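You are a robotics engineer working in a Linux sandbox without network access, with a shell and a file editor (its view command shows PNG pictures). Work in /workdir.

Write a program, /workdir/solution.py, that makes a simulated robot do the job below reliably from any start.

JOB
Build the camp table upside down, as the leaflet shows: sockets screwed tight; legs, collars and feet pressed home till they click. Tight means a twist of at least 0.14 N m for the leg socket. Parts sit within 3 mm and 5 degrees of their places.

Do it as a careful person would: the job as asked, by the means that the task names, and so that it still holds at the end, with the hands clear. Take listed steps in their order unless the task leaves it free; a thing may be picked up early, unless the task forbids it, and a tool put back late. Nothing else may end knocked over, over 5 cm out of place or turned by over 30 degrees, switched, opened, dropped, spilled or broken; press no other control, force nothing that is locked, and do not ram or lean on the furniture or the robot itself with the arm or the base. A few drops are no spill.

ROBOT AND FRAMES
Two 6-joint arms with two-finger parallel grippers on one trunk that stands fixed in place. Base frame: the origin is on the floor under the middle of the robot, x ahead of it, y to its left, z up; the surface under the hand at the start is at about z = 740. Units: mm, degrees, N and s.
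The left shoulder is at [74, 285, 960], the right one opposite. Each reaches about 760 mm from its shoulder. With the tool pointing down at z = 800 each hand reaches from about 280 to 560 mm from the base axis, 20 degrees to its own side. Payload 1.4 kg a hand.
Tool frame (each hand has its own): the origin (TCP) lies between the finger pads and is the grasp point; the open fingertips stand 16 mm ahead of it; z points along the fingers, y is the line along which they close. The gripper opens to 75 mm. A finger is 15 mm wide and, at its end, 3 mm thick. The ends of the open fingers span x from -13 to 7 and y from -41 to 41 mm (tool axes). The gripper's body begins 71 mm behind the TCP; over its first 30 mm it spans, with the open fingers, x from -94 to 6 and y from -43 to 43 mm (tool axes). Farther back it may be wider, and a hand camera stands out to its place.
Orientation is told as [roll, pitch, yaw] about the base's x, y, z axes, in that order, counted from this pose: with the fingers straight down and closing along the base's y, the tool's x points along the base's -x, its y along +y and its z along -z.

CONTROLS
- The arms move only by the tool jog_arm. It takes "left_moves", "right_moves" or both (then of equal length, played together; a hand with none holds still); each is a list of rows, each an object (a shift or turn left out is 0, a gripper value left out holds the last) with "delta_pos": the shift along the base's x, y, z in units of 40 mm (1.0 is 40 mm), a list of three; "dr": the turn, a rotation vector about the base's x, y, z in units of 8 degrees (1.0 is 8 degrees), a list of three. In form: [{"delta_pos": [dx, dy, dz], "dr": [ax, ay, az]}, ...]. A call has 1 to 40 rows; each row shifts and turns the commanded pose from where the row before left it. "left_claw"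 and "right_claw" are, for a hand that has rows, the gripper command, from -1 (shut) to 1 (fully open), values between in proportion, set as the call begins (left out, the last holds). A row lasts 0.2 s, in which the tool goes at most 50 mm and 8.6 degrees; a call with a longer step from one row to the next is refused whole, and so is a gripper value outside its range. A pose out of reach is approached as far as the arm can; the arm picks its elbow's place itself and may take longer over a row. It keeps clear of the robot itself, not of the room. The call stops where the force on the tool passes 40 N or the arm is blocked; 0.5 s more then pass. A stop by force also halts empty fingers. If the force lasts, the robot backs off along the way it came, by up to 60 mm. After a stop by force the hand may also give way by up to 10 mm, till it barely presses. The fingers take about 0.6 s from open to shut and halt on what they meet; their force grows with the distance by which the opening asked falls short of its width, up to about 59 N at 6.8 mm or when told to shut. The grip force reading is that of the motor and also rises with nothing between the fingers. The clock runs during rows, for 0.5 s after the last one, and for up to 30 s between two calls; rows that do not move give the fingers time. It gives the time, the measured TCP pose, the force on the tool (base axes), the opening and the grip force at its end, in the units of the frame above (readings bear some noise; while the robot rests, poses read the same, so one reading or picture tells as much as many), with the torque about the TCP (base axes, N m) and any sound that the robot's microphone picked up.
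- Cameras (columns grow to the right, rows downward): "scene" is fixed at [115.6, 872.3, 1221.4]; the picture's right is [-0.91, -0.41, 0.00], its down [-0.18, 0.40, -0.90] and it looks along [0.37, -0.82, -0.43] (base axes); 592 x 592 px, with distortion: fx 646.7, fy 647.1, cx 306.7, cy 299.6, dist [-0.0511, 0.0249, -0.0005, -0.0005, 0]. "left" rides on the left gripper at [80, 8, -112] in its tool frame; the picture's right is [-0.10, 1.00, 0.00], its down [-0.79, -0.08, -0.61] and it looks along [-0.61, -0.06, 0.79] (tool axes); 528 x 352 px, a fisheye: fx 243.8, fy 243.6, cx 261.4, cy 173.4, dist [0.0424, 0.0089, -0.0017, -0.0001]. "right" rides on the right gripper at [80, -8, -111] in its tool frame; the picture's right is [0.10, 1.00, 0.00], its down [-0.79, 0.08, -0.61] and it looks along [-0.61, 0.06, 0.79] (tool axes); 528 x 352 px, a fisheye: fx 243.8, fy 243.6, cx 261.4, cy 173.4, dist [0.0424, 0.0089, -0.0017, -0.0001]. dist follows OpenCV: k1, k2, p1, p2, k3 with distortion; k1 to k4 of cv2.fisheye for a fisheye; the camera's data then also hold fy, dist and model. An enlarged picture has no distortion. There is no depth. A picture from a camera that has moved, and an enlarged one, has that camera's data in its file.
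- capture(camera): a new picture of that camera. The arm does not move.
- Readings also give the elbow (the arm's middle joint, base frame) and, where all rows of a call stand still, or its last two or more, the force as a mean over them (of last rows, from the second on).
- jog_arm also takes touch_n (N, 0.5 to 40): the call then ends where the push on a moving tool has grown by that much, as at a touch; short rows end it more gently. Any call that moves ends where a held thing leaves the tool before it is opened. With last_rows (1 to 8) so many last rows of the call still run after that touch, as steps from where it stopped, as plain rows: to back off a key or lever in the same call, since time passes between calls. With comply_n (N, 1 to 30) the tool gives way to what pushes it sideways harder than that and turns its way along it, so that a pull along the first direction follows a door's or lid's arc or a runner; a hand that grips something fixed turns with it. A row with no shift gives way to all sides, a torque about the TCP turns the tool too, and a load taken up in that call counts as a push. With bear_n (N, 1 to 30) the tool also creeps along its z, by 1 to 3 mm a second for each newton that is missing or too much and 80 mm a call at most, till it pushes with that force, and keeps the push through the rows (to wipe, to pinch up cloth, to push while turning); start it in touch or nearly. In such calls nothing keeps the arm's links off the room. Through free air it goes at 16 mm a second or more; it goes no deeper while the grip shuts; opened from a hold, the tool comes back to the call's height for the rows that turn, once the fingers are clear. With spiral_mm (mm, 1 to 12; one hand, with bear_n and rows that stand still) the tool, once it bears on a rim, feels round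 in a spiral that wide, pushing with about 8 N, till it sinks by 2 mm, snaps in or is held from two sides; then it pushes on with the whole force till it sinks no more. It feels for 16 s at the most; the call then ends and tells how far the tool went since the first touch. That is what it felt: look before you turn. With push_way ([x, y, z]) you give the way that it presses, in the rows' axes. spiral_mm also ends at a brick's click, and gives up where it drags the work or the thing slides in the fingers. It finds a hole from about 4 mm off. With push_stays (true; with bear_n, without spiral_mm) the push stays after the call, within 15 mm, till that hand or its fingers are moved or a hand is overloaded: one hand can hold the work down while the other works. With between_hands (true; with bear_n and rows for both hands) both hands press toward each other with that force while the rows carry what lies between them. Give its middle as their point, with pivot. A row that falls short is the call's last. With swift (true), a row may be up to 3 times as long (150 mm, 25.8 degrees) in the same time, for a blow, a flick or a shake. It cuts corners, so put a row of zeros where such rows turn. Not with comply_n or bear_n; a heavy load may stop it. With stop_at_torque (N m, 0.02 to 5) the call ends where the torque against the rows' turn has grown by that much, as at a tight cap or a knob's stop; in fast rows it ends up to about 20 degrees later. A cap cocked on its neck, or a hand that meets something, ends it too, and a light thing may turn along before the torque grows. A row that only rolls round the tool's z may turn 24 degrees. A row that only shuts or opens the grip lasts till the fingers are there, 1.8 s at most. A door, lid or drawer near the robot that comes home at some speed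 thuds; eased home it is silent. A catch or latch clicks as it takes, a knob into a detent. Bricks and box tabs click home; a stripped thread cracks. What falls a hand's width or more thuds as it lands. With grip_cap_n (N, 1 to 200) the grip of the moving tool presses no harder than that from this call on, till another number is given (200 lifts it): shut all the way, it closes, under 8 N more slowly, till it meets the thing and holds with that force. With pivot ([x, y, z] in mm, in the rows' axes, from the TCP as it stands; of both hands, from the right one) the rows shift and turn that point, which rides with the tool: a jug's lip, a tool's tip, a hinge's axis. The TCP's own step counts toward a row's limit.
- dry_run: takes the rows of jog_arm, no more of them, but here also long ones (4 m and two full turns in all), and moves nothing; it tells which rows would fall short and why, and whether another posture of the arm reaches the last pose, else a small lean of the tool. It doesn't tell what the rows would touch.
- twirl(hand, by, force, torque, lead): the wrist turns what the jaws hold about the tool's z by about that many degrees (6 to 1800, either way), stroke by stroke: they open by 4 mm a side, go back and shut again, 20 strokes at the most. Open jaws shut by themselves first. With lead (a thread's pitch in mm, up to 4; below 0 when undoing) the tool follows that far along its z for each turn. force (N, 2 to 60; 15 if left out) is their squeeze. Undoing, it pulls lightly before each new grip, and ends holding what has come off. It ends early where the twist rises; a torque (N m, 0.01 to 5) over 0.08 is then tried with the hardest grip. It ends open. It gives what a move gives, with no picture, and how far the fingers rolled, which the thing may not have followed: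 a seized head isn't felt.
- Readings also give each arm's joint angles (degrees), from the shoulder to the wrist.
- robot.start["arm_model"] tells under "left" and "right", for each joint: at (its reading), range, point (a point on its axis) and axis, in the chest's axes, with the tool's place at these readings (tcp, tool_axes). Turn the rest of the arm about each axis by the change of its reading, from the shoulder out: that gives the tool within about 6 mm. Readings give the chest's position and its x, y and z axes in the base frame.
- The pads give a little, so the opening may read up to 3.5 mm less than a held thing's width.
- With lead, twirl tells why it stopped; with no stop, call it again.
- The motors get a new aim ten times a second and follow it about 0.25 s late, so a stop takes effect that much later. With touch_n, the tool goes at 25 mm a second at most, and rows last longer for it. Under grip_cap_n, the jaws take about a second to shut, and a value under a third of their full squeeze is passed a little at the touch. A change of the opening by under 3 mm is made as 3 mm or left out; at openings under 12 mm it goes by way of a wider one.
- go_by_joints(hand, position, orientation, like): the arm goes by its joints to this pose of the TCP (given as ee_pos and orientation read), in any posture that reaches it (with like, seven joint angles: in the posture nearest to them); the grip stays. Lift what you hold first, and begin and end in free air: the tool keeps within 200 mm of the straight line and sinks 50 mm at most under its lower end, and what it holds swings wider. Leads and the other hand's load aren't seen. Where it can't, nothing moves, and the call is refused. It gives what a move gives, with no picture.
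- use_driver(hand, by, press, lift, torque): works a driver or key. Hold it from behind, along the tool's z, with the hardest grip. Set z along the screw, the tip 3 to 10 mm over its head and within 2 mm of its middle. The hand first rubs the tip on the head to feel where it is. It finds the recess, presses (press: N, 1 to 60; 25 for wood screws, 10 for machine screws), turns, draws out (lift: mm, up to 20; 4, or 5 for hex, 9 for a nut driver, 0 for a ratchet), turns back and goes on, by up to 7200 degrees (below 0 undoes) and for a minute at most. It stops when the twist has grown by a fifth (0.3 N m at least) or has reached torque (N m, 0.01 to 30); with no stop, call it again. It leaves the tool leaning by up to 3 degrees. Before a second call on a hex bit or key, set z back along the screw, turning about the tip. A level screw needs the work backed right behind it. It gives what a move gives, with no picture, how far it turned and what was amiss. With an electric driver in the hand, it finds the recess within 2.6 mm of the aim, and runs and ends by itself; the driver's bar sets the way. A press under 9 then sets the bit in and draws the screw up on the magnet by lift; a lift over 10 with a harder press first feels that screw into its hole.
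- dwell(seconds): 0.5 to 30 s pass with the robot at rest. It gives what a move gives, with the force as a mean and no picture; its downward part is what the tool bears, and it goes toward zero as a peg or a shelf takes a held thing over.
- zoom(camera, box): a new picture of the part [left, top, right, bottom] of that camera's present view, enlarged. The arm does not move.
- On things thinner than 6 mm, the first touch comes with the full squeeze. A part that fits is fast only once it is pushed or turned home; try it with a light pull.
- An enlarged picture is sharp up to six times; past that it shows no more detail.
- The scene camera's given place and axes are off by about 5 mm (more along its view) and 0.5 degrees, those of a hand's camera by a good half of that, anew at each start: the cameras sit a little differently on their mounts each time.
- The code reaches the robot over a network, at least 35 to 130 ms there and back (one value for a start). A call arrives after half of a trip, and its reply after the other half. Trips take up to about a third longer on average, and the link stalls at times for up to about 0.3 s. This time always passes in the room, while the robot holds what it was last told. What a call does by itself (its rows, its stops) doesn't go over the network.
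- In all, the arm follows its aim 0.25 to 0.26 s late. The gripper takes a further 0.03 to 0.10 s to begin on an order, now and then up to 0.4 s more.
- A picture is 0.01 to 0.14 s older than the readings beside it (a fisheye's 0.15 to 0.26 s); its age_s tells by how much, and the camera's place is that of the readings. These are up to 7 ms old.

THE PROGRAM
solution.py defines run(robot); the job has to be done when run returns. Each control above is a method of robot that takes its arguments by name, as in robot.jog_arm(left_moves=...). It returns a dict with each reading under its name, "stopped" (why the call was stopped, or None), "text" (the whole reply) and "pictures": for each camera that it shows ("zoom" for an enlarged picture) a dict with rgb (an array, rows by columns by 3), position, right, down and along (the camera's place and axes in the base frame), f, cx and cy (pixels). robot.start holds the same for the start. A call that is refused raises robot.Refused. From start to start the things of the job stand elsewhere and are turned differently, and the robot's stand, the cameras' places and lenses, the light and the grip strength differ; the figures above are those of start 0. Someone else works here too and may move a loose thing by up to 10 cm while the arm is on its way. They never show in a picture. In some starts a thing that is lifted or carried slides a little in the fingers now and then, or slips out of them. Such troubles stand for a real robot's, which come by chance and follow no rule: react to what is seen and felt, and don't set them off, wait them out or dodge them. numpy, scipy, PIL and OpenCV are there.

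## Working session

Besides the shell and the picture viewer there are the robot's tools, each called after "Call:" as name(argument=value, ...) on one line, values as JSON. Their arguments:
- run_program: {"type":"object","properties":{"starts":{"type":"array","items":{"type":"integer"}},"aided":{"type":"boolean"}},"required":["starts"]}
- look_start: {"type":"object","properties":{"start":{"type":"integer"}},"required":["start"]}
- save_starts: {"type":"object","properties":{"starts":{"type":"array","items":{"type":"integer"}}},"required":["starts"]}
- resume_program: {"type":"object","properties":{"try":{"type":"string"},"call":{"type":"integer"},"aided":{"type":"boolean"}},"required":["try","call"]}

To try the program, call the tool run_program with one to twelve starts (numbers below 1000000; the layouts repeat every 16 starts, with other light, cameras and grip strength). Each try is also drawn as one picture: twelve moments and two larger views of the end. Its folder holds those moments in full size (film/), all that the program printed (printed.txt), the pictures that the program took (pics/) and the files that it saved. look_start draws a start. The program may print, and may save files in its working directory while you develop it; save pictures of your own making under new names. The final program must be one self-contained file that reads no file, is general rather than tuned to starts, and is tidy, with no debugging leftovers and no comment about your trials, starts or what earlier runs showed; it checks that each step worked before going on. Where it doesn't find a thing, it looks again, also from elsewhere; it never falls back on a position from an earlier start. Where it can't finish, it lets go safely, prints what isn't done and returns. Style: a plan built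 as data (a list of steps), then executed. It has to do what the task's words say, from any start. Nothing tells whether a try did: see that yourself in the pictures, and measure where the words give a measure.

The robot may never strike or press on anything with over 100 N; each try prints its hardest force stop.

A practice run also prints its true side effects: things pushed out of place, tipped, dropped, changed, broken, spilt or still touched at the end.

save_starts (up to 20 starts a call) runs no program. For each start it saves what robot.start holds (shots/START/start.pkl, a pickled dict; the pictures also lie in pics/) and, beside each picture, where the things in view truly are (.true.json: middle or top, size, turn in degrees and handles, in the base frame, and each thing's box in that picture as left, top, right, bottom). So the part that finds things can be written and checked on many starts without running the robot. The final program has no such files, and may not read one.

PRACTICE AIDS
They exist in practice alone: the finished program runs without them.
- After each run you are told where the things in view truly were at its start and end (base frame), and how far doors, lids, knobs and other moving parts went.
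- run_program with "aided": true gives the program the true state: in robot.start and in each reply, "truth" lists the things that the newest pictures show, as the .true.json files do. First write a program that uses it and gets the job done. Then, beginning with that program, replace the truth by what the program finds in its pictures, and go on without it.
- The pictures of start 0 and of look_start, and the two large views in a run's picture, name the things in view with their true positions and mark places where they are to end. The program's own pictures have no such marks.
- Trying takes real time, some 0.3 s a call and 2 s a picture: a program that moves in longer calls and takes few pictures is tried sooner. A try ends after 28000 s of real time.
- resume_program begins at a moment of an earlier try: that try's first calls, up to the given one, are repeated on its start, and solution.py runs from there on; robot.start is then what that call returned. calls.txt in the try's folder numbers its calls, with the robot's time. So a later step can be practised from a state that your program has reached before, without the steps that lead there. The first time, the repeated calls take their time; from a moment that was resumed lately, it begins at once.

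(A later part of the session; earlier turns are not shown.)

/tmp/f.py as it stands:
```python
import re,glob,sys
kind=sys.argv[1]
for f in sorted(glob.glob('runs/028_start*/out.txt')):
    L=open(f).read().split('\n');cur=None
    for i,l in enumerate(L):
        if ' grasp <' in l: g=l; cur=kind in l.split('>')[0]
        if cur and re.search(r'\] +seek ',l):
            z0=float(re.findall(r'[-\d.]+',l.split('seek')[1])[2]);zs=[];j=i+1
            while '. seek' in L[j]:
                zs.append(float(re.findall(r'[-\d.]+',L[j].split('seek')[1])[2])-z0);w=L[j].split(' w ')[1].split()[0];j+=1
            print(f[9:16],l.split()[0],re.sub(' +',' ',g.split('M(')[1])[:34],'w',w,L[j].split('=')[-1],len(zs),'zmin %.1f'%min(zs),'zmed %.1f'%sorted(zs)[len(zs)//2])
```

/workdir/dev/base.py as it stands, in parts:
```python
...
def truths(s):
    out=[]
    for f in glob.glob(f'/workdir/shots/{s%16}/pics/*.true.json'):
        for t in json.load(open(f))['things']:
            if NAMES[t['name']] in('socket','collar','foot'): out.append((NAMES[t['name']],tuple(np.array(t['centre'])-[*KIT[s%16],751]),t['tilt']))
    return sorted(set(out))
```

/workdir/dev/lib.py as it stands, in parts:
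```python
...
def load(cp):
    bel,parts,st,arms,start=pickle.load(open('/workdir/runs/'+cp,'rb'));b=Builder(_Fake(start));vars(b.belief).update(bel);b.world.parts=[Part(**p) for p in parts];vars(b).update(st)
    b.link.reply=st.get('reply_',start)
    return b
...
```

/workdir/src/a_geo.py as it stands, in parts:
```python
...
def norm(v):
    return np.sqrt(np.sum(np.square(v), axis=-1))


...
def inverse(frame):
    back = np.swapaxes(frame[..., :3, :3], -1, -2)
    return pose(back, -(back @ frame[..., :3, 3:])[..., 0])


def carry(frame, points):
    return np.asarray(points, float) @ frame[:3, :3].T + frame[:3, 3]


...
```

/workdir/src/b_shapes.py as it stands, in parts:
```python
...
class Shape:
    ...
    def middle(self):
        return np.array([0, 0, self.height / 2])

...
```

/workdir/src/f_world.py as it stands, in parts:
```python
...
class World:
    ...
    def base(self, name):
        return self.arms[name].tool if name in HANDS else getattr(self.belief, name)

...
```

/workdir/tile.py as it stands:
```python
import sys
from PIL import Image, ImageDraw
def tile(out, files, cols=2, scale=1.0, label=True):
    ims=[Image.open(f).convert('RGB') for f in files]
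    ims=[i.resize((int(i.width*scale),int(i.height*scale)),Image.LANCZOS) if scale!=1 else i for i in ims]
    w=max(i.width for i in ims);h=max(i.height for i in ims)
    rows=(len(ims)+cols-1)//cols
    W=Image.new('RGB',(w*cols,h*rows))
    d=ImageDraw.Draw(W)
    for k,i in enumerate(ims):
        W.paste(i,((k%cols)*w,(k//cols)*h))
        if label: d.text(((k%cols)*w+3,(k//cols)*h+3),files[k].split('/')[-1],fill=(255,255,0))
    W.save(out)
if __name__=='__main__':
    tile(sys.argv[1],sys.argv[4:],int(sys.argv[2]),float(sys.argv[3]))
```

```bash
cd /workdir; W=200 dev/o 028_start36 0 40 all | grep -e obs | head -24; for s in 32 33 34 35 37 38 39 40 41 42 43; do grep -h ' obs [lr]' runs/028_start$s/out.txt | sed -e 's/tool.top moved.*top \[/top [/' -e 's/  */ /g' | sed -n '1p;10p' | cut -d' ' -f5- | tr '\n' '|'; echo; done; ls runs/028_start36/pics | head -12; python tile.py /tmp/a.png 3 0.75 runs/028_start36/pics/000_scene.png runs/028_start36/pics/00[1-6]*.png
```

```text
[3 0] obs l True tool/top moved [ -5.8 -1.8 8.9 -3.9 -20.8 12.2] top [ 6.2 554.6 74.8] board [ 6.3 553.8 53.5 751.8]
[4 0] obs r True tool/top moved [ -0.6 -3.7 7. 52.8 -25.4 -22.2] top [ 2.6 547. 82.9] board [ 2.6 547.2 51.5 756.8]
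[7 8] obs l True tool/top moved [-0.7 1.9 -1. -7.4 -6.4 2.5] top [ 3.5 542.8 82.6] board [ 3.7 542.9 54.7 756.2]
[10 14] obs l True tool/top moved [-1.2 0.6 -0.1 -5.3 1. -1.2] top [ 3.2 545.2 81.7] board [ 3.4 545.2 53.6 755.9]
[13 18] obs ignored
[13 18] obs l False tool/top moved [ 0. -0. -0. 0. 0. 0.] top [ 3.2 545.2 81.7] board [ 3.4 545.2 53.6 755.9]
[13 18] obs l True tool/top moved [ -0.2 0.8 0.3 -4.6 -16.1 -3.5] top [ 3.3 543.3 91.1] board [ 3.4 546.7 52.5 754.6]
[16 23] obs l True tool/top moved [-0.1 -0.6 0.3 -7.9 1.4 0.2] top [ 2.9 547.4 89.3] board [ 2.7 548.2 52.3 754. ]
[20 32] obs r True tool/top moved [ -0.2 1.4 1.1 -12.7 -6.1 12.2] top [ 1.8 544.7 89.6] board [ 1.8 545.3 49.1 754.5]
[23 36] obs r True tool/top moved [-0.5 2.4 0.3 -0.4 3.4 3.5] top [ 0.9 540.6 83.3] board [ 1. 541.4 40.3 754.1]
[26 40] obs r True tool/top moved [-2.2 1. 0.1 -2.1 -3.8 -3.4] top [ 1.1 541.4 81.4] board [ 1.3 542.6 40.9 753.8]
[29 44] obs ignored
[29 44] obs r False tool/top moved [ 0. -0. -0. 0. 0. 0.] top [ 1.1 541.4 81.4] board [ 1.3 542.6 40.9 753.8]
[29 44] obs r True tool/top moved [ 0.5 0.4 0.2 10. -13.2 -2.3] top [ 0.8 535.9 93.4] board [ 0.9 538.7 38.4 757.8]
[32 48] obs r True tool/top moved [ 0.3 0.7 0.1 -5. -1. 0.9] top [ 1.1 537.1 93.6] board [ 1.2 540.2 34.8 756.1]
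True top [ -2.8 430.2 40.6] board [ -2.7 428. 41.6 750.8]|True top [ 0.2 433.9 51. ] board [ 0.3 433.2 53.1 751.6]|
True top [ 2.5 429.5 108.7] board [ 2.7 427.5 108.2 752.9]|True top [ -0.2 436.4 102.5] board [ -0.1 436. 103.2 753.6]|
True top [ 2.4 539. 8.9] board [ 2.5 535.8 6.9 750.6]|True top [ 0.8 527.6 5.9] board [ 0.7 526.6 7.7 749.9]|
True top [ 2.5 485.8 1.4] board [ 2.4 483.2 -5. 750.2]|True top [ 1.5 485.1 11.3] board [ 1.6 484.9 12.5 750.4]|
True top [ 2.6 433.8 204.3] board [ 2.8 432.5 203.9 750.6]|True top [ 0.7 432.1 204. ] board [ 0.8 431.8 205.4 748.2]|
True top [ -2.7 487.9 44.4] board [ -2.5 485.3 47.2 750.7]|True top [ -0.5 486.1 42.2] board [ -0.5 484.9 43.3 751.8]|
True top [ 0.3 547.5 -53.9] board [ 0.2 545.1 -56. 752.3]|True top [ -1.7 536.6 -61.8] board [ -1.6 535.6 -61.7 749.8]|
True top [ -1.8 490.5 49.4] board [ -1.8 487.3 48.2 752.7]|True top [ 0.2 494.4 53.3] board [ 0.1 492.9 56. 749.9]|
True top [ 3.1 375.1 94.2] board [ 3.6 374.3 95.6 749.4]|True top [ 0.4 375.5 100.2] board [ 0.5 374.7 102.3 750.8]|
True top [ -3.3 484.4 31.7] board [ -3.4 481.5 24.8 751.5]|True top [ 0.1 483.1 51.6] board [ 0.2 482.7 52.9 749.4]|
True top [ -2.5 426.3 -3.1] board [ -2.4 424.5 0.6 748.8]|True top [ 1.2 433.7 4.8] board [ 1.2 432.9 6.7 752.3]|
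000_left.json
000_left.png
000_right.json
000_right.png
000_scene.json
000_scene.png
001_left.json
001_left.png
002_right.json
002_right.png
003_left.json
003_left.png
```

View /tmp/a.png

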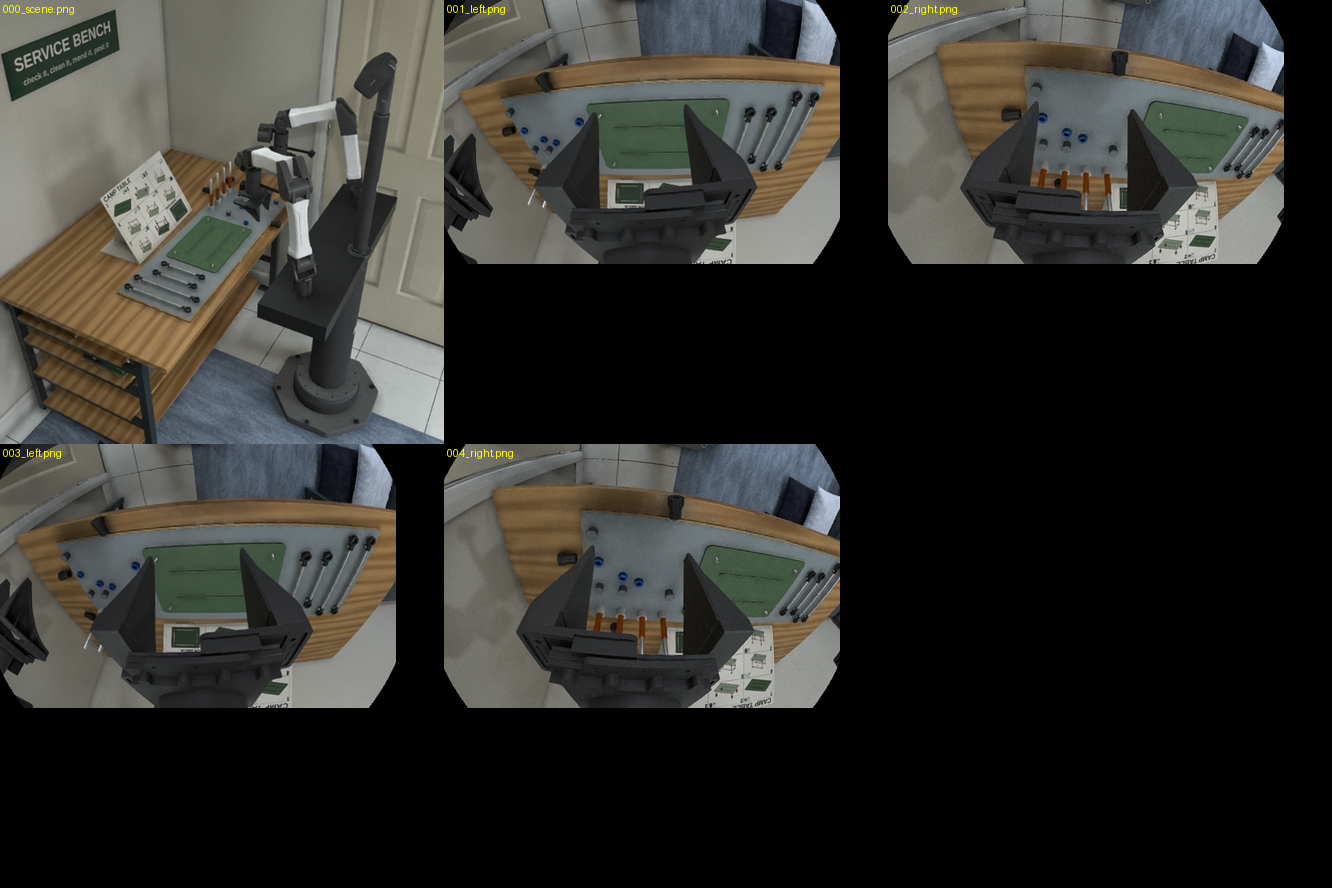

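```bash
cd /workdir; for x in "35 245 275" "40 270 292" "41 82 131" "42 120 146"; do set -- $x; echo == $1; W=165 dev/o 028_start$1 $2 $3 all | grep -v -e ' obs ' -e measure_hold -e remeasure -e ' = ' -e identify -e inspect -e CHECKP -e ' screw ' -e deliver -e ' route ' | head -32; done
```

```text
== 35
[252 556] . grip [396.9 148.1 799.9] lag [ 0.2 -0. -0.3 -2. -0.3 -2.8] F [1.2 0. 0.3] Mz 0.0 w 44.4
[253 557] perform socket/0
[253 557] grasp <socket board None> M(right ga60+ w24 [-8.2 0. 39.1] S[ 558.4 -116.5 757.8]t0)
[254 559] . grip [ 298.9 -239.5 1050.5] lag [-0. -0.4 -0.2 1.2 -0.5 1. ] F [ 0.1 0.1 -0.1] Mz 0.01 w 37.4
[258 568] refit socket [ 358.8 -329. 766. ] tilt 96.4 q0.87 v1.0 moved [ 0.3 -0.2 2. -4.7 -0.7 0.1]
[260 572] . slide [ 357.3 -354.2 777.2] lag [ 0.2 -0.3 0.3 -1.7 5.6 -5.2] F [-0.3 -2.4 6.1] Mz -0.04 w 37.7
[261 573] SETBACK something is in the right hand's way
[261 573] FAILED _perform2 socket/0 something is in the right hand's way
[261 573] recover
[261 573] free_hand right
[262 574] . ease [ 357.2 -354.1 777.2] lag [ 0. 0. 0. 0.1 -0.1 0. ] F [-1.7 -2.9 4.8] Mz -0.03 w 37.7
[263 575] . grip [ 357.1 -354. 777.2] lag [ 0. 0. 0. 0.2 -0.2 0. ] F [-1.2 -1.9 4.7] Mz -0.04 w 37.7
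[264 577] perform socket/2
[264 577] grasp <socket board None> M(right ga60+ w24 [-8.2 0. 39.1] S[ 388.1 -112.6 757.6]t0)
[265 578] . grip [ 353.9 -370.4 800.2] lag [-0.1 0.7 -0.5 -0.4 -4.4 6.1] F [-0.3 0. 0. ] Mz -0.01 w 37.4
[268 580] refit socket [ 358.7 -329. 765.9] tilt 96.5 q0.87 v1.0 moved [ 0.2 0. 0. 0.1 -0. -0. ]
[270 583] . slide [ 356.1 -353.9 777.7] lag [-0. -0.2 0.9 -0.6 5.3 -5.8] F [-0.7 -3.3 7.1] Mz 0.0 w 37.7
[271 584] SETBACK something is in the right hand's way
[271 584] FAILED _perform2 socket/2 something is in the right hand's way
[271 584] recover
[271 584] free_hand right
[272 585] . ease [ 355.1 -353.4 777. ] lag [ 0. 0. 0. 0.1 -0.1 0. ] F [-0.9 -3.6 4.9] Mz 0.0 w 37.7
[273 587] . grip [ 355.1 -353.2 777. ] lag [ 0. 0. 0. 0.1 -0.3 0. ] F [-0.9 -1.9 4.5] Mz -0.02 w 37.7
[274 588] perform socket/1
[274 588] shift_aside <socket board None> M(right ga70- w30 [ 8.9 0. 10.7] S[494.3 -13.3 773.9]t96)
[274 588] grasp <socket board None> M(right ga70- w30 [ 8.9 0. 10.7] S[494.3 -13.3 773.9]t96)
[275 592] . grip [ 352.6 -369.9 802.4] lag [ 0.2 0.7 -1. -1.1 -4.1 3.6] F [0.7 0.7 0.1] Mz 0.0 w 43.7
== 40
[270 610] . grip [ 537.9 -420.6 764.9] lag [-0. -0. -0.1 0. 0.4 0. ] F [-0.5 -0.1 0.7] Mz -0.01 w 28.7
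[271 612] place right <socket right None> S[ 436. -231.3 767.5]t96
[274 615] fit socket [ 426.7 -221.4 813.1] tilt 95.1 q0.98 n94 moved [ 0.9 0.9 0.1 0.3 -0.4 1.5]
[275 617] lower [ 427.8 -223.2 774.7] -1
[278 621] release right <socket right None> [ 436.1 -231.5 767.5]
[279 622] . ease [ 426.7 -224.7 775.8] lag [-0. -0.3 -0. 1.3 0.1 -1.2] F [-0.1 0.6 -0.4] Mz -0.05 w 28.7
[280 623] . grip [ 427.7 -224.7 776.6] lag [-0.1 0.1 -0.1 0.3 0.1 -1.9] F [ 1.5 0.7 -0.1] Mz -0.05 w 43.9
[281 624] grasp <socket board None> M(right ga60+ w24 [-8.2 0. 35.2] S[394.7 193.2 757.2]t0)
[282 626] . grip [ 420.5 -219. 810.9] lag [-0. 0.3 0.5 -0.6 1.6 0.1] F [ 0.3 -0.2 -0.6] Mz 0.04 w 38.0
[285 633] refit socket [ 420.9 -215.6 765.5] tilt 96.6 q0.98 v1.0 moved [-0.1 -0.2 1.1 -1. 1.8 0.4]
[287 636] . slide [ 412.2 -204.7 785.1] lag [ 2. 0.1 -1.2 -3.1 -0. -13.3] F [ 0. -2.3 9. ] Mz 0.13 w 38.0
[288 637] . settle [ 412.4 -204.6 785.2] lag [ 0. 0.1 0. -0.2 -0.1 -0.1] F [ 0.4 -1.4 9.8] Mz 0.15 w 38.0
[288 637] SETBACK something is in the right hand's way
[288 637] FAILED _perform2 socket/3 something is in the right hand's way
[288 637] recover
[288 637] free_hand right
[289 638] . ease [ 412.6 -204.5 785.2] lag [-0.1 0. 0. -0.2 -0.1 0. ] F [-1. -2.2 8.7] Mz 0.12 w 38.0
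[290 640] . grip [ 412.7 -204.4 785. ] lag [-0.1 0.1 -0. -0.3 -0.2 0.2] F [-1.1 -2.3 8.4] Mz 0.16 w 38.0
[291 641] . slide [ 396.5 -190. 803.6] lag [-0.9 0.5 1. 0.4 1.2 9.8] F [-0.4 -0.6 -1.1] Mz -0.01 w 38.0 heard: thud
[291 641] perform socket/0
[291 641] grasp <socket board None> M(right ga60+ w24 [-8.2 0. 39.1] S[569.9 -63.2 757. ]t0)
[292 643] . grip [ 396.5 -189.9 803.5] lag [-0.9 0.6 1. 0.4 1.1 9.9] F [ 0.1 -0.2 -0.1] Mz 0.01 w 38.0
== 41
[89 251] perform socket/1
[89 251] grasp <socket board None> M(left ga50- w24 [ 7.3 0. 38.5] S[459.9 231.3 756.8]t0)
[90 265] . grip [ 310.3 298.5 1223.9] lag [-0. 0.1 -0.8 0.9 -1.1 -0.8] F [-0.8 1. -0.6] Mz 0.03 w 38.0
[94 274] refit socket [ 184.5 -129.9 756.3] tilt 96.7 q0.49 v1.0 moved [ -0.1 0.1 3.2 -42.6 -38.1 -10.7]
[96 279] . slide [ 205.9 -105.2 777.3] lag [ -0.1 0.3 0.3 -9.2 -11. -15.3] F [ 0.3 1.1 -0.1] Mz -0.02 w 38.0 left hand out of reach, approached as far as the arm can
[97 280] . settle [ 206. -105.2 777.4] lag [ -0.1 0.3 0.3 -9.3 -11. -15.4] F [0.9 0.4 0.5] Mz 0.03 w 38.0 left hand out of reach, approached as far as the arm can: r
[98 280] . settle [ 205.9 -105.2 777.4] lag [ -0.1 0.2 0.2 -6.4 -7.7 -10.7] F [-0.3 0. -1. ] Mz 0.0 w 38.0 left hand out of reach, approached as far as the arm can: 
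[99 281] . settle [ 205.9 -105.2 777.4] lag [ -0.1 0.2 0.2 -6.4 -7.7 -10.7] F [0.4 0.1 0. ] Mz -0.01 w 38.0 left hand out of reach, approached as far as the arm can:
[100 282] SETBACK something is in the left hand's way
[100 282] FAILED _perform2 socket/1 something is in the left hand's way
[100 282] recover
[100 282] free_hand left
[101 284] . ease [226.3 -78.6 817.6] lag [0. 0. 0. 0.1 0. 0. ] F [ 0.3 -0.4 -0.2] Mz -0.01 w 38.0
[102 285] . grip [226.4 -78.7 817.6] lag [0. 0. 0. 0. 0.1 0. ] F [-0.4 -0.3 -1.4] Mz 0.01 w 38.0
[103 287] perform socket/3
[103 287] grasp <socket board None> M(right ga60+ w24 [-8.2 0. 39.1] S[289.2 231.5 759.9]t0)
[104 290] . grip [ 304. -296.4 1233.4] lag [-0. 0.2 0.1 -0.1 0.1 -0.9] F [-0.6 -0.2 0.5] Mz -0.01 w 38.0
[108 301] refit socket [ 375.6 -158.2 767.8] tilt 96.5 q0.95 v1.0 moved [ 0. -0. 1.9 2.1 2.9 0.7]
[111 306] . grip [ 360.3 -146.8 775.2] lag [ 0.1 0.1 -0. -0.8 0.4 -0.4] F [-0.7 -0.1 -0.2] Mz -0.01 w 22.5
[112 308] place right <socket right None> S[289.2 231.5 759.9]t0
[115 314] fit socket [285.9 222.2 823.6] tilt 1.1 q0.93 n80 moved [-0.5 0.4 0. -0. 0.2 -1.7]
[116 316] gauge right <socket right None> [<stud top 3>]
[120 320] fit stud [291.9 231.3 772.7] tilt 0.0 q0.83 n11 moved [ 0. -0. -0. 1.8 -0.1 0.6]
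[120 320] fit stud [292.3 231.8 773. ] tilt 0.0 q0.84 n34 moved [ 0. 0. -0. 2.2 0.3 0.8]
[120 320] fit socket [288. 231.3 784.5] tilt 1.3 q0.88 n167 moved [ 1.2 -0. -0.1 -1.6 1.7 -0.7]
[120 320] sd [ 3.2 3.9 14.2 2. 2.6 6.5] eyes [-196. 125. 244.] [ -42. -143. 24.]
[121 322] seek [288.9 221.1 814.1]
[122 323] . seek [288.5 221.4 811.4] lag [ 0.2 -0. -0.1 0.3 -0.3 -0.8] F [ 0.4 -0.6 1.2] Mz 0.01 w 22.2
[123 324] . seek [288.8 220.5 810.3] lag [-0.5 0.3 -0. -0.8 -1.4 -3.4] F [-1.3 -1.2 0.3] Mz 0.0 w 22.2
[124 325] . seek [289.1 221.9 811. ] lag [-0.1 0.2 -0.1 -0.3 -0.7 -1.7] F [ 0.2 -1.1 0.4] Mz -0.03 w 22.2
[124 325] lower [288.9 221.1 802.9] 3.60
[125 326] release right <socket right 3> [290.1 231.5 764.6]
== 42
[120 280] . ease [ 375.6 -187.5 773. ] lag [ 0. -0.1 -0. 1. -0.3 -0.5] F [ 1.1 0. -1.1] Mz 0.03 w 28.9
[121 281] . grip [ 373.6 -188. 772.6] lag [ 0.1 -0.2 -0. 3.1 0.3 0. ] F [ 1.1 0.6 -0.4] Mz 0.03 w 44.0
[122 283] grasp <socket board None> M(left ga40- w24 [ 6.1 0. 40.6] S[568.1 183.3 754.3]t0)
[123 284] . grip [ 313.6 301.4 1227.4] lag [ 0.2 -0.2 0. 1.2 0.3 0.5] F [-0.1 0.5 -0.2] Mz 0.01 w 38.1
[127 294] refit socket [ 387.8 -202.3 762. ] tilt 96.5 q0.59 v1.0 moved [ -0.1 -0.1 7.6 20. -21.4 -1.1]
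[134 302] . grip [ 371.9 -190.4 767.4] lag [ 0.2 0.1 -0. -0.2 -0.3 0. ] F [ 0.3 -1.2 1. ] Mz -0.01 w 30.0
[134 302] SETBACK the left fingers didn't close on the part as they should
[134 302] FAILED _perform2 socket/1 the left fingers didn't close on the part as they should
[134 302] recover
[134 302] free_hand left
[135 304] . ease [ 373. -189.7 767.4] lag [ 0.1 0. -0.1 -1.1 -0.7 0. ] F [ 0.6 -0.9 0.7] Mz 0.0 w 30.0
[135 304] release left <socket board None> [ 403.6 -214.4 764.3]
[136 304] . ease [ 373.5 -189.2 767.4] lag [-0. -0. -0.1 -0.5 -0.5 0. ] F [ 0.7 -1.7 0. ] Mz 0.0 w 30.0
[137 306] . grip [ 373.5 -189.1 767.5] lag [-0. -0. -0.1 -0.5 -0.6 -0.1] F [ 0.9 -2.1 0.4] Mz 0.0 w 37.7
[138 307] confirm left <socket board None>
[140 307] refit socket [ 364.4 -175.6 764.2] tilt 96.0 q0.38 v1.0 moved [ 0.3 0.4 -6. -23.4 26.8 2.3]
[143 311] refit socket [ 371. -190.1 762.9] tilt 96.5 q0.24 v1.0 moved [ 0. 0.1 -13. -17. 12.6 1.2]
[146 314] refit socket [ 384.6 -200.8 762.9] tilt 96.2 q0.22 v1.0 moved [ 0.2 0.3 3.9 -3.4 1.9 0.6]
[146 314] SETBACK a socket isn't where it should be
[146 314] FAILED g left a socket isn't where it should be
[146 314] survey {'socket': 4, 'leg': 4, 'long brace': 2, 'short brace': 2, 'collar': 4, 'foot': 4}
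```

```bash
cd /workdir; python tile.py /tmp/a.png 4 0.6 runs/028_start35/dbg/0258_refit* runs/028_start35/pics/$(ls runs/028_start35/pics | grep png | awk -F_ '$1>=257' | head -1) runs/028_start40/dbg/0285_refit* runs/028_start41/dbg/0094_refit* runs/028_start42/dbg/01{27,40,43,46}_refit* runs/028_start42/dbg/011*_meas*; grep -n identify runs/028_start35/out.txt | head -16 | cut -c1-150; ls runs/028_start35/pics | sed -n '100,104p'; sed -n 255,262p runs/028_start35/calls.txt | cut -c1-150
```

```text
24:[33 47]     identify [ 551.1 -434.6  754.7] ['socket', 'foot'] -> socket [ 567.5 -440.9  754.1] tilt 96 q0.80
25:[34 47]     identify [ 520.  -204.4  754.7] ['socket', 'foot'] -> foot [ 522.2 -199.5  762.4] tilt 1 q0.91
26:[35 47]     identify [ 548.  -319.8  754.7] ['socket', 'foot'] -> foot [ 553.9 -325.2  762.1] tilt 0 q1.00
27:[36 47]     identify [ 493.  -322.3  754.7] ['socket', 'foot'] -> foot [ 499.6 -326.7  762.4] tilt 1 q0.87
28:[37 47]     identify [ 452.7 -375.3  754.7] ['collar'] -> collar [ 452.1 -373.8  755.5] tilt 0 q0.80
29:[38 47]     identify [ 453.9 -318.5  754.7] ['socket', 'foot'] -> foot [ 449.6 -316.3  762.1] tilt 180 q0.29
30:[39 47]     identify [ 451.2 -317.3  754.7] ['collar'] -> collar [ 450.4 -316.3  755.2] tilt 1 q0.77
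31:[40 47]     identify [ 448.9 -205.   754.7] ['socket', 'foot'] -> foot [ 446.  -202.2  762.2] tilt 180 q0.49
32:[41 47]     identify [ 448.  -200.5  754.7] ['collar'] -> collar [ 446.7 -201.5  756.3] tilt 0 q0.62
33:[42 47]     identify [ 409.2 -373.1  754.7] ['socket', 'foot'] -> foot [ 402.6 -378.7  762.4] tilt 1 q0.87
34:[43 47]     identify [ 391.4 -150.7  754.7] ['socket', 'foot'] -> foot [ 386.3 -143.3  768.3] tilt 180 q0.47
35:[44 47]     identify [ 477.4 -447.6  754.7] ['socket', 'foot'] -> foot [ 454.2 -418.8  750.3] tilt 85 q0.34
36:[45 47]     identify [ 440.2 -435.5  754.7] ['socket', 'foot'] -> foot [ 410.4 -388.5  761.4] tilt 85 q0.57
37:[46 47]     identify [ 480.8 -497.8  754.7] ['socket', 'foot'] -> foot [ 489.7 -498.3  750.7] tilt 85 q0.26
41:[49 99]     identify [ 550.7 -328.6  754.7] ['socket', 'foot'] -> foot [ 553.7 -325.2  762.3] tilt 1 q0.94
42:[50 99]     identify [ 516.4 -208.3  754.7] ['socket', 'foot'] -> foot [ 521.8 -199.7  762.3] tilt 1 q0.98
075_zoom.png
077_zoom.json
077_zoom.png
078_zoom.json
078_zoom.png
255 562.6 s jog_arm
256 567.9 s jog_arm
257 568.0 s capture
258 568.4 s zoom
259 570.2 s jog_arm
260 571.7 s jog_arm
261 572.9 s jog_arm
262 573.9 s jog_arm
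```

View /tmp/a.png

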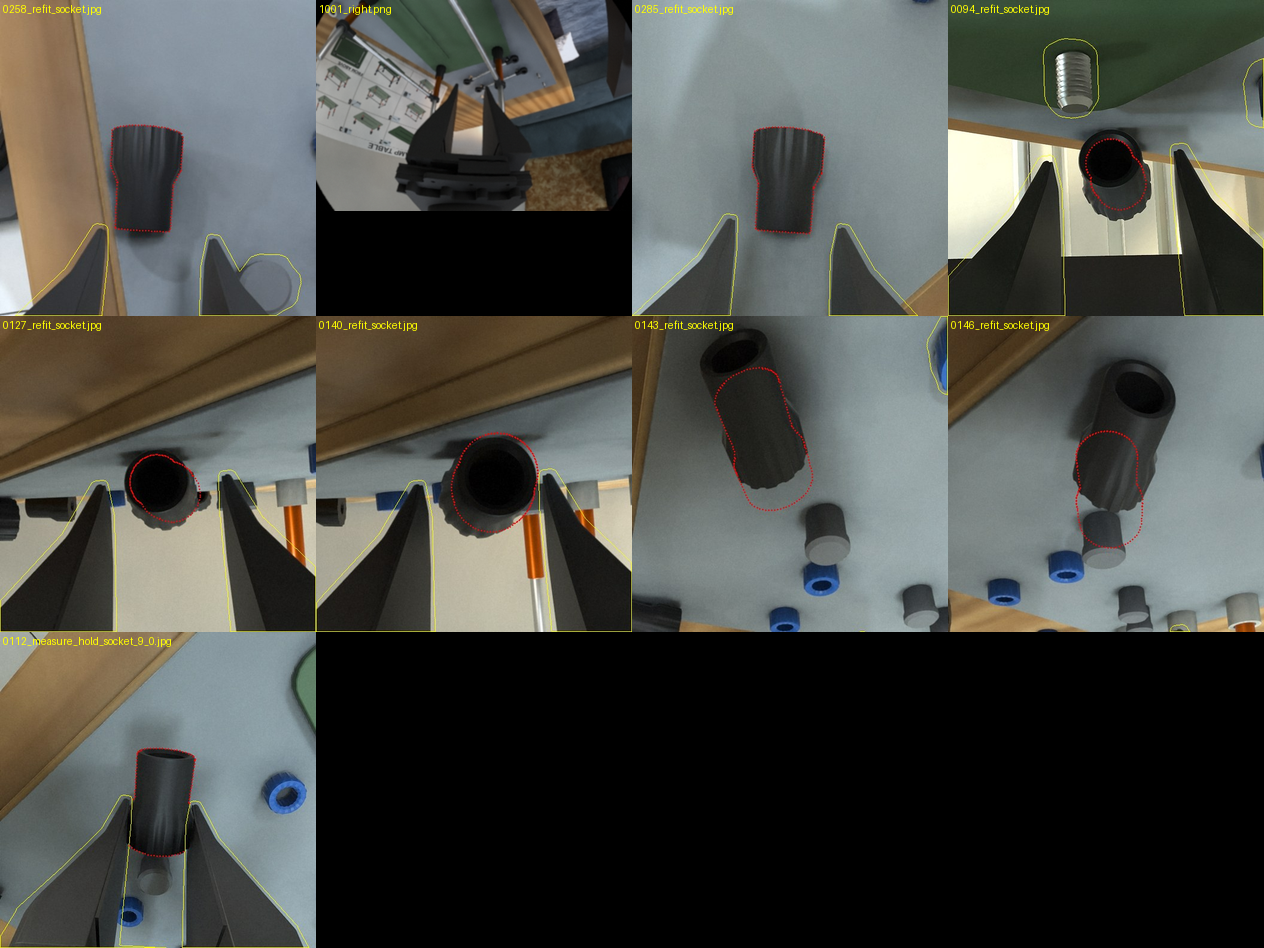

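```bash
cd /workdir; cat > /tmp/c.py <<'E'
exec(open('/workdir/dev/base.py').read())
for s in range(32,44):
    b=load(f'028_start{s}/cp00.pkl');W=b.world;B=b.belief.board;T=truths(s)
    P=[(p.kind,carry(inverse(B),W.middle(p))) for p in W.parts if p.kind in('socket','collar','foot')]
    miss=[(k,np.round(c)) for k,c,t in T if not any(k==kk and norm(np.array(c)-m)<14 for kk,m in P)]
    dup=[(k,m.round()) for i,(k,m) in enumerate(P) if any(norm(m-mm)<15 for _,mm in P[:i])]
    print(s,len(P),len(T),'missed',miss,'dups',dup)
E
python /tmp/c.py 2>&1 | cut -c1-260;  W=165 dev/o 028_start33 770 875 all | grep -v -e ' obs ' -e measure_hold -e remeasure -e ' = ' -e identify -e inspect -e CHECKP -e deliver -e '\. press' | awk '/\. seek/{n++; if(n%4) next} {print}' | head -60
```

```text
32 12 9 missed [('socket', array([ 193., -348.,    3.]))] dups [('socket', array([  82., -457.,    4.]))]
33 12 9 missed [] dups []
34 12 9 missed [('socket', array([-116., -440.,    3.]))] dups [('socket', array([ 115., -466.,    4.]))]
35 12 9 missed [] dups []
36 11 9 missed [('collar', array([ -67., -189.,    6.])), ('collar', array([  -9., -328.,    6.])), ('collar', array([   4., -290.,    6.])), ('foot', array([-116., -393.,   11.])), ('foot', array([  30., -212.,   11.])), ('socket', array([-181., -243.,    3.]
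37 12 9 missed [('socket', array([-153.,   17.,   14.])), ('socket', array([ 196., -315.,    3.]))] dups [('socket', array([ -18., -458.,    3.])), ('socket', array([ -17., -460.,    4.]))]
38 12 9 missed [] dups []
39 12 9 missed [] dups []
40 12 9 missed [('foot', array([  67., -326.,   11.])), ('socket', array([-199., -186.,    2.]))] dups [('socket', array([ 132., -458.,    3.])), ('foot', array([ 175., -295.,   -0.]))]
41 12 9 missed [('socket', array([-184., -425.,    3.]))] dups [('socket', array([ -35., -458.,    3.]))]
42 12 9 missed [] dups []
43 12 9 missed [] dups []
[772 1466] . grip [ 548.5 -223.1 832. ] lag [ 0. 0. 0. -0.4 -0.3 0. ] F [-1.2 1.1 0.3] Mz -0.01 w 14.6
[773 1467] place left <leg left None> S[373.4 251. 775.6]t0
[776 1473] fit leg [364.5 245. 898.5] tilt 1.0 q0.70 n147 moved [-0.2 0.2 -0. -0.1 -0.4 0. ]
[777 1475] gauge left <leg left None> [<socket top 3>]
[780 1480] fit socket [373.7 252.7 797.7] tilt 0.0 q0.99 n109 moved [ 0. 0. -0. 0.3 1.6 0.1]
[780 1480] fit leg [370.8 253. 808.4] tilt 0.7 q1.00 n106 moved [-0.2 -0.2 0. -0.6 1.2 -1.2]
[780 1480] sd [11.9 6.6 15. 8.6 15.6 9.7] eyes [-188. -348. 113.]
[783 1485] fit socket [373.7 252.7 797.7] tilt 0.0 q0.99 n109 moved [ 0. 0. -0. 0.2 1.6 0.1]
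[783 1485] fit socket [372.6 257.3 797. ] tilt 0.0 q0.84 n124 moved [-0. -0. 0. -0.8 6.2 -0.6]
[783 1485] fit leg [368.9 249.6 810.3] tilt 1.6 q0.88 n208 moved [ 1.5 -1.1 0.2 -2.6 -2.1 0.6]
[783 1485] sd [ 4.1 1.9 14.9 1.8 4.7 6.3] eyes [-186. -345. 111.] [ 14. -289. 2.]
[784 1487] seek [370.4 250.4 878.6]
[787 1490] lower [370.4 250.4 856.6] -1
[791 1495] press [370.4 250.4 856.6]
[796 1500] release left <leg left 3> [373.4 251.1 775.6]
[797 1502] . ease [367.9 251.1 857.9] lag [ 0.2 0.4 0. -0.6 0.3 -2.7] F [ 0.4 0.3 -3.4] Mz 0.09 w 14.6
[798 1503] . grip [367.9 250.9 858. ] lag [ 0.2 0.4 0.1 -0.6 0.5 -2.8] F [-0.3 -0.6 -1. ] Mz -0.02 w 29.6
[799 1505] perform leg/2
[799 1505] press leg/2
[799 1505] route leg [ 550.3 -283.1 831.6] [M(right ga20+ w12 [ -3.2 0. 105.9] S[309. -0.8 775.6]t0)] 1s
[799 1505] grasp <leg board None> M(right ga20+ w12 [ -3.2 0. 105.9] S[309. -0.8 775.6]t0)
[800 1506] . grip [375.6 93.2 862.1] lag [ 0. -0. 0. 0.1 -0.2 0.2] F [-1.4 -1.9 1.1] Mz -0.01 w 26.4
[800 1506] SETBACK no clear path for the left arm
[800 1506] FAILED _perform2 leg/2 no clear path for the left arm
[800 1506] recover
[800 1506] perform leg/2
[800 1506] press leg/2
[800 1506] route leg [ 550.3 -283.1 831.6] [M(right ga30+ w12 [ -4.7 0. 141.2] S[309. -0.8 775.6]t0)] 0s
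[800 1506] grasp <leg board None> M(right ga30+ w12 [ -4.7 0. 141.2] S[309. -0.8 775.6]t0)
[801 1509] . grip [375.6 93.2 862.1] lag [ 0. -0. 0. 0.1 -0.2 0.2] F [0.2 0.5 0. ] Mz 0.0 w 26.4
[801 1509] SETBACK no clear path for the left arm
[801 1509] FAILED _perform2 leg/2 no clear path for the left arm
[801 1509] recover
[801 1509] perform leg/2
[801 1509] press leg/2
[801 1509] route leg [ 550.3 -283.1 831.6] [M(right ga20+ w12 [ -2.1 0. 156.6] S[309. -0.8 775.6]t0)] 1s
[801 1509] grasp <leg board None> M(right ga20+ w12 [ -2.1 0. 156.6] S[309. -0.8 775.6]t0)
[802 1512] . grip [375.6 93.2 862. ] lag [ 0. -0. 0. 0.1 -0.2 0.3] F [ 0.3 -0.8 0.1] Mz 0.02 w 26.4
[806 1527] refit leg [ 551.5 -283.5 831.3] tilt 0.7 q0.66 v1.0 moved [ 0.3 -0.6 0.1 1.1 -0.5 -0.3]
[811 1534] . grip [ 549. -284.4 907.2] lag [-0. 0.2 0.1 -0.4 0.3 0.3] F [1.7 0.6 1.3] Mz -0.04 w 10.6
[812 1536] place right <leg right None> S[309. -0.8 775.6]t0
[815 1540] fit leg [307.7 -0.5 969.4] tilt 0.7 q0.83 n193 moved [-0.6 0.6 0. 0. 0.2 0.1]
[816 1541] gauge right <leg right None> [<socket top 2>]
[820 1546] fit socket [310.8 0.2 797.8] tilt 0.0 q0.88 n144 moved [ 0. -0. 0. 1.1 -1.3 0.3]
[820 1546] fit socket [310. 2.7 796.4] tilt 0.0 q0.81 n102 moved [ 0. 0. -0. 0.2 1.2 -1.1]
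[820 1546] fit leg [309.5 -5.6 810.5] tilt 0.2 q0.86 n300 moved [ 0.1 -0.1 -0.1 0.1 -1. 0.6]
[820 1546] sd [ 1.1 1. 14.8 1.6 1.8 6.6] eyes [-198. 212. 172.] [-76. -90. 229.]
[821 1548] seek [307.4 -4. 953. ]
[822 1549] . seek [307.8 -4.3 952.4] lag [-0. 0. -0.2 -0.4 0.3 -2.9] F [1.2 1.5 3.6] Mz -0.02 w 10.6
[826 1553] . seek [307.3 -4. 951.6] lag [-0.4 1. -0. -3.1 -1.8 -6.8] F [-0.2 -1.1 3. ] Mz -0.05 w 10.6
[830 1557] . seek [307.5 -2.9 952.1] lag [-0.2 1. 0.1 -2.9 -1.5 -7.3] F [-0.8 -0.9 1.1] Mz -0.02 w 10.6
[834 1561] . ease [309.3 -4.4 955. ] lag [ 0.2 0.4 0.2 -2.2 1.4 -2.9] F [-0.5 0.1 -1.1] Mz 0.0 w 10.6
[835 1562] gauge right <leg right None> [<socket top 2>]
[839 1564] fit socket [310.9 1.3 798. ] tilt 0.0 q0.92 n148 moved [ 0. -0. -0. 0.4 -0.3 0.5]
[839 1564] fit socket [309.4 3. 796.1] tilt 0.0 q0.80 n106 moved [ 0. 0. -0. -1.1 1.3 -1.4]
[839 1564] fit leg [311.3 -4.7 813. ] tilt 0.3 q0.86 n298 moved [ 0. 0. 0. 1.1 -0.3 0.2]
[839 1564] sd [ 1.1 1. 14.7 1.6 1.7 6.6] eyes [-197. 212. 168.] [-76. -88. 230.]
[843 1570] seek [307.1 -3.5 952.7]
[844 1571] . seek [307. -4.5 952. ] lag [ 0.1 -0.2 0.1 0.1 1.1 -2.8] F [-1.1 -0.8 3.2] Mz 0.01 w 10.6
[848 1575] . seek [306.3 -4. 952.1] lag [-0.5 0.3 -0. -0.7 -0.4 -7.6] F [ 0.1 -0.1 5.3] Mz 0.02 w 10.6
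```

```bash
cd /workdir; for k in socket leg 'long brace' 'short brace' collar; do echo $k; python /tmp/f.py "$k" | grep -v start36 | awk '{ok=($0 ~ /True/); n=$(NF-4); s=s (ok? n : "X") " "} END{print s}'; done; python tile.py /tmp/a.png 2 1.2 runs/028_start35/pics/257_right.png runs/028_start35/pics/267_right.png; W=165 dev/o 028_start39 600 640 all | grep -v -e ' obs ' -e measure_hold -e remeasure  -e identify -e inspect -e CHECKP -e deliver | head -50
```

```text
socket
10 6 4 4 2 4 7 X 4 4 2 X 3 3 4 6 7 X 4 6 4 2 5 5 6 7 5 4 3 12 3 3 3 3 2 5 10 3 8 4 3 5 4 
leg
4 3 2 2 3 3 3 X X X 2 4 4 3 6 4 4 2 3 10 3 3 2 2 3 4 2 3 2 3 3 13 3 3 3 5 2 3 3 2 3 5 2 
long brace
3 10 6 2 4 2 2 5 9 X 12 3 X 2 3 2 5 3 2 3 
short brace
3 3 4 4 3 3 3 4 9 7 3 3 4 X 3 2 3 
collar
6 2 3 3 9 3 2 2 2 3 3 2 4 2 3 3 X X 6 3 3 5 3 2 3 10 3 4 3 2 4 3 2 X X X 2 2 
[600 1105] gauge right <leg right None> [<socket top 1>]
[604 1110] fit socket [656.5 29.4 799. ] tilt 0.0 q0.97 n120 moved [ 0. -0. 0. 1.5 -0.8 1. ]
[604 1110] fit socket [654.8 31.7 799.3] tilt 0.0 q0.97 n125 moved [ 0. -0. 0. -0.2 1.5 1.3]
[604 1110] fit leg [652.8 27.2 810. ] tilt 0.2 q0.97 n179 moved [ 0.2 -0.3 0.1 -1.6 -2.7 -0.5]
[604 1110] sd [ 1.9 2.2 14.9 1.9 1.7 6.3] eyes [-211. 231. 149.] [-116. -78. 42.]
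[609 1116] seek [650.8 29.3 859. ]
[610 1117] . seek [650.2 30.4 856.4] lag [-0.1 0.2 0.1 0.7 -1.1 -0.9] F [-0.3 0.1 0.7] Mz 0.03 w 14.8
[611 1118] . seek [650.1 30. 856.1] lag [-0.5 0.7 0.1 -0.9 -1.7 -5.2] F [ 0.1 -0.8 1.5] Mz 0.0 w 14.8
[612 1119] . seek [650.5 30. 855.3] lag [-1. 1.5 -0. -3. -2.7 -9. ] F [0.2 0.3 1.9] Mz -0.03 w 14.8
[613 1120] . seek [650.1 30.6 856. ] lag [-0.2 0.3 0. 0.8 -1.3 -1.8] F [-5.9 -3.5 0.5] Mz 0.05 w 14.8
[613 1120] = True
[613 1120] lower [650.8 29.3 837. ] -1
[614 1122] = 18.40
[614 1122] = [650.8 29.3 837. ]
[614 1122] press [650.8 29.3 837. ]
[615 1123] . press [643.1 26. 839.1] lag [ -1.3 1.9 -0.1 -3.9 -3.6 -11.9] F [0.6 0. 1.2] Mz -0.02 w 14.8
[616 1124] . press [643.1 26.3 834.7] lag [ -3.9 6.1 -0.2 -17.2 -11.8 -51.2] F [-2.3 -0.8 7.5] Mz -0.05 w 14.8
[617 1125] . press [643.1 25.3 832.7] lag [ -6.3 10.2 -0.1 -32. -19.5 -79.5] F [-3.2 -1.7 10.9] Mz -0.04 w 14.8
[618 1127] . ease [643.2 26.2 839.8] lag [-0.5 0.7 -0.3 0.1 -0.8 -7.3] F [ 0.2 0.5 -0.1] Mz 0.01 w 14.8
[620 1129] . press [645.2 25.2 833.2] lag [ -4.9 8.4 -0.2 -25.4 -14.3 -68.3] F [-6.3 -2.6 11.3] Mz -0.07 w 14.8
[621 1130] . ease [647. 25.5 838.4] lag [-0.3 0.9 -0.2 -1.7 -0.2 -5.3] F [-1.6 -0.4 0.1] Mz -0.03 w 14.8
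[623 1132] . press [645.6 28.7 833.2] lag [ -5.1 8.6 -0.2 -25.9 -17.9 -72.3] F [-2.7 -2.5 10.3] Mz -0.02 w 14.8
[624 1134] . ease [647.3 29.7 838.8] lag [-0.2 0.6 -0. -1.6 -1. -5.8] F [1.4 0.8 0.4] Mz 0.01 w 14.8
[626 1136] . press [649.1 29.3 832.7] lag [ -6.1 10.5 0. -29.5 -18.5 -78.1] F [-1.6 -1.9 10.5] Mz 0.0 w 14.8
[626 1136] = False
[626 1136] release right <leg right 1> [655. 30.2 776. ]
[627 1138] . ease [649. 30.4 838.1] lag [-0.4 1. 0.1 0.3 -1. -5.6] F [-1.1 -1.2 1.2] Mz 0.02 w 14.8
[628 1139] . grip [648.7 30.8 838. ] lag [-0.4 1.1 0.1 0.6 -1.4 -5.5] F [-0.4 -0.5 -0.5] Mz -0.01 w 29.6
[629 1141] SETBACK the leg didn't click
[629 1141] FAILED _perform2 leg/1 the leg didn't click
[629 1141] recover
[629 1141] perform leg/0
[629 1141] press leg/0
[629 1141] route leg [ 643.6 -335.2 832. ] [M(right ga40+ w16 [-6.1 0. 86.3] S[ 566.8 -214.4 776. ]t0)] 1s
[629 1141] grasp <leg board None> M(right ga40+ w16 [-6.1 0. 86.3] S[ 566.8 -214.4 776. ]t0)
[630 1143] . grip [619.6 13.5 847.6] lag [ 0.4 -1.2 0.1 1.2 1.5 7.4] F [ 2. 0. -0.1] Mz -0.02 w 29.6
[634 1150] refit leg [ 646.1 -336.3 833.2] tilt 0.2 q0.58 v1.0 moved [-0. -0.2 0.1 2.5 -1.1 1.2]
[634 1150] = TrueTraceback (most recent call last):
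  File "/workdir/tile.py", line 15, in <module>
    tile(sys.argv[1],sys.argv[4:],int(sys.argv[2]),float(sys.argv[3]))
    ~~~~^^^^^^^^^^^^^^^^^^^^^^^^^^^^^^^^^^^^^^^^^^^^^^^^^^^^^^^^^^^^^^
  File "/workdir/tile.py", line 4, in tile
    ims=[Image.open(f).convert('RGB') for f in files]
         ~~~~~~~~~~^^^
    fp = builtins.open(filename, "rb")
FileNotFoundError: [Errno 2] No such file or directory: 'runs/028_start35/pics/257_right.png'
```

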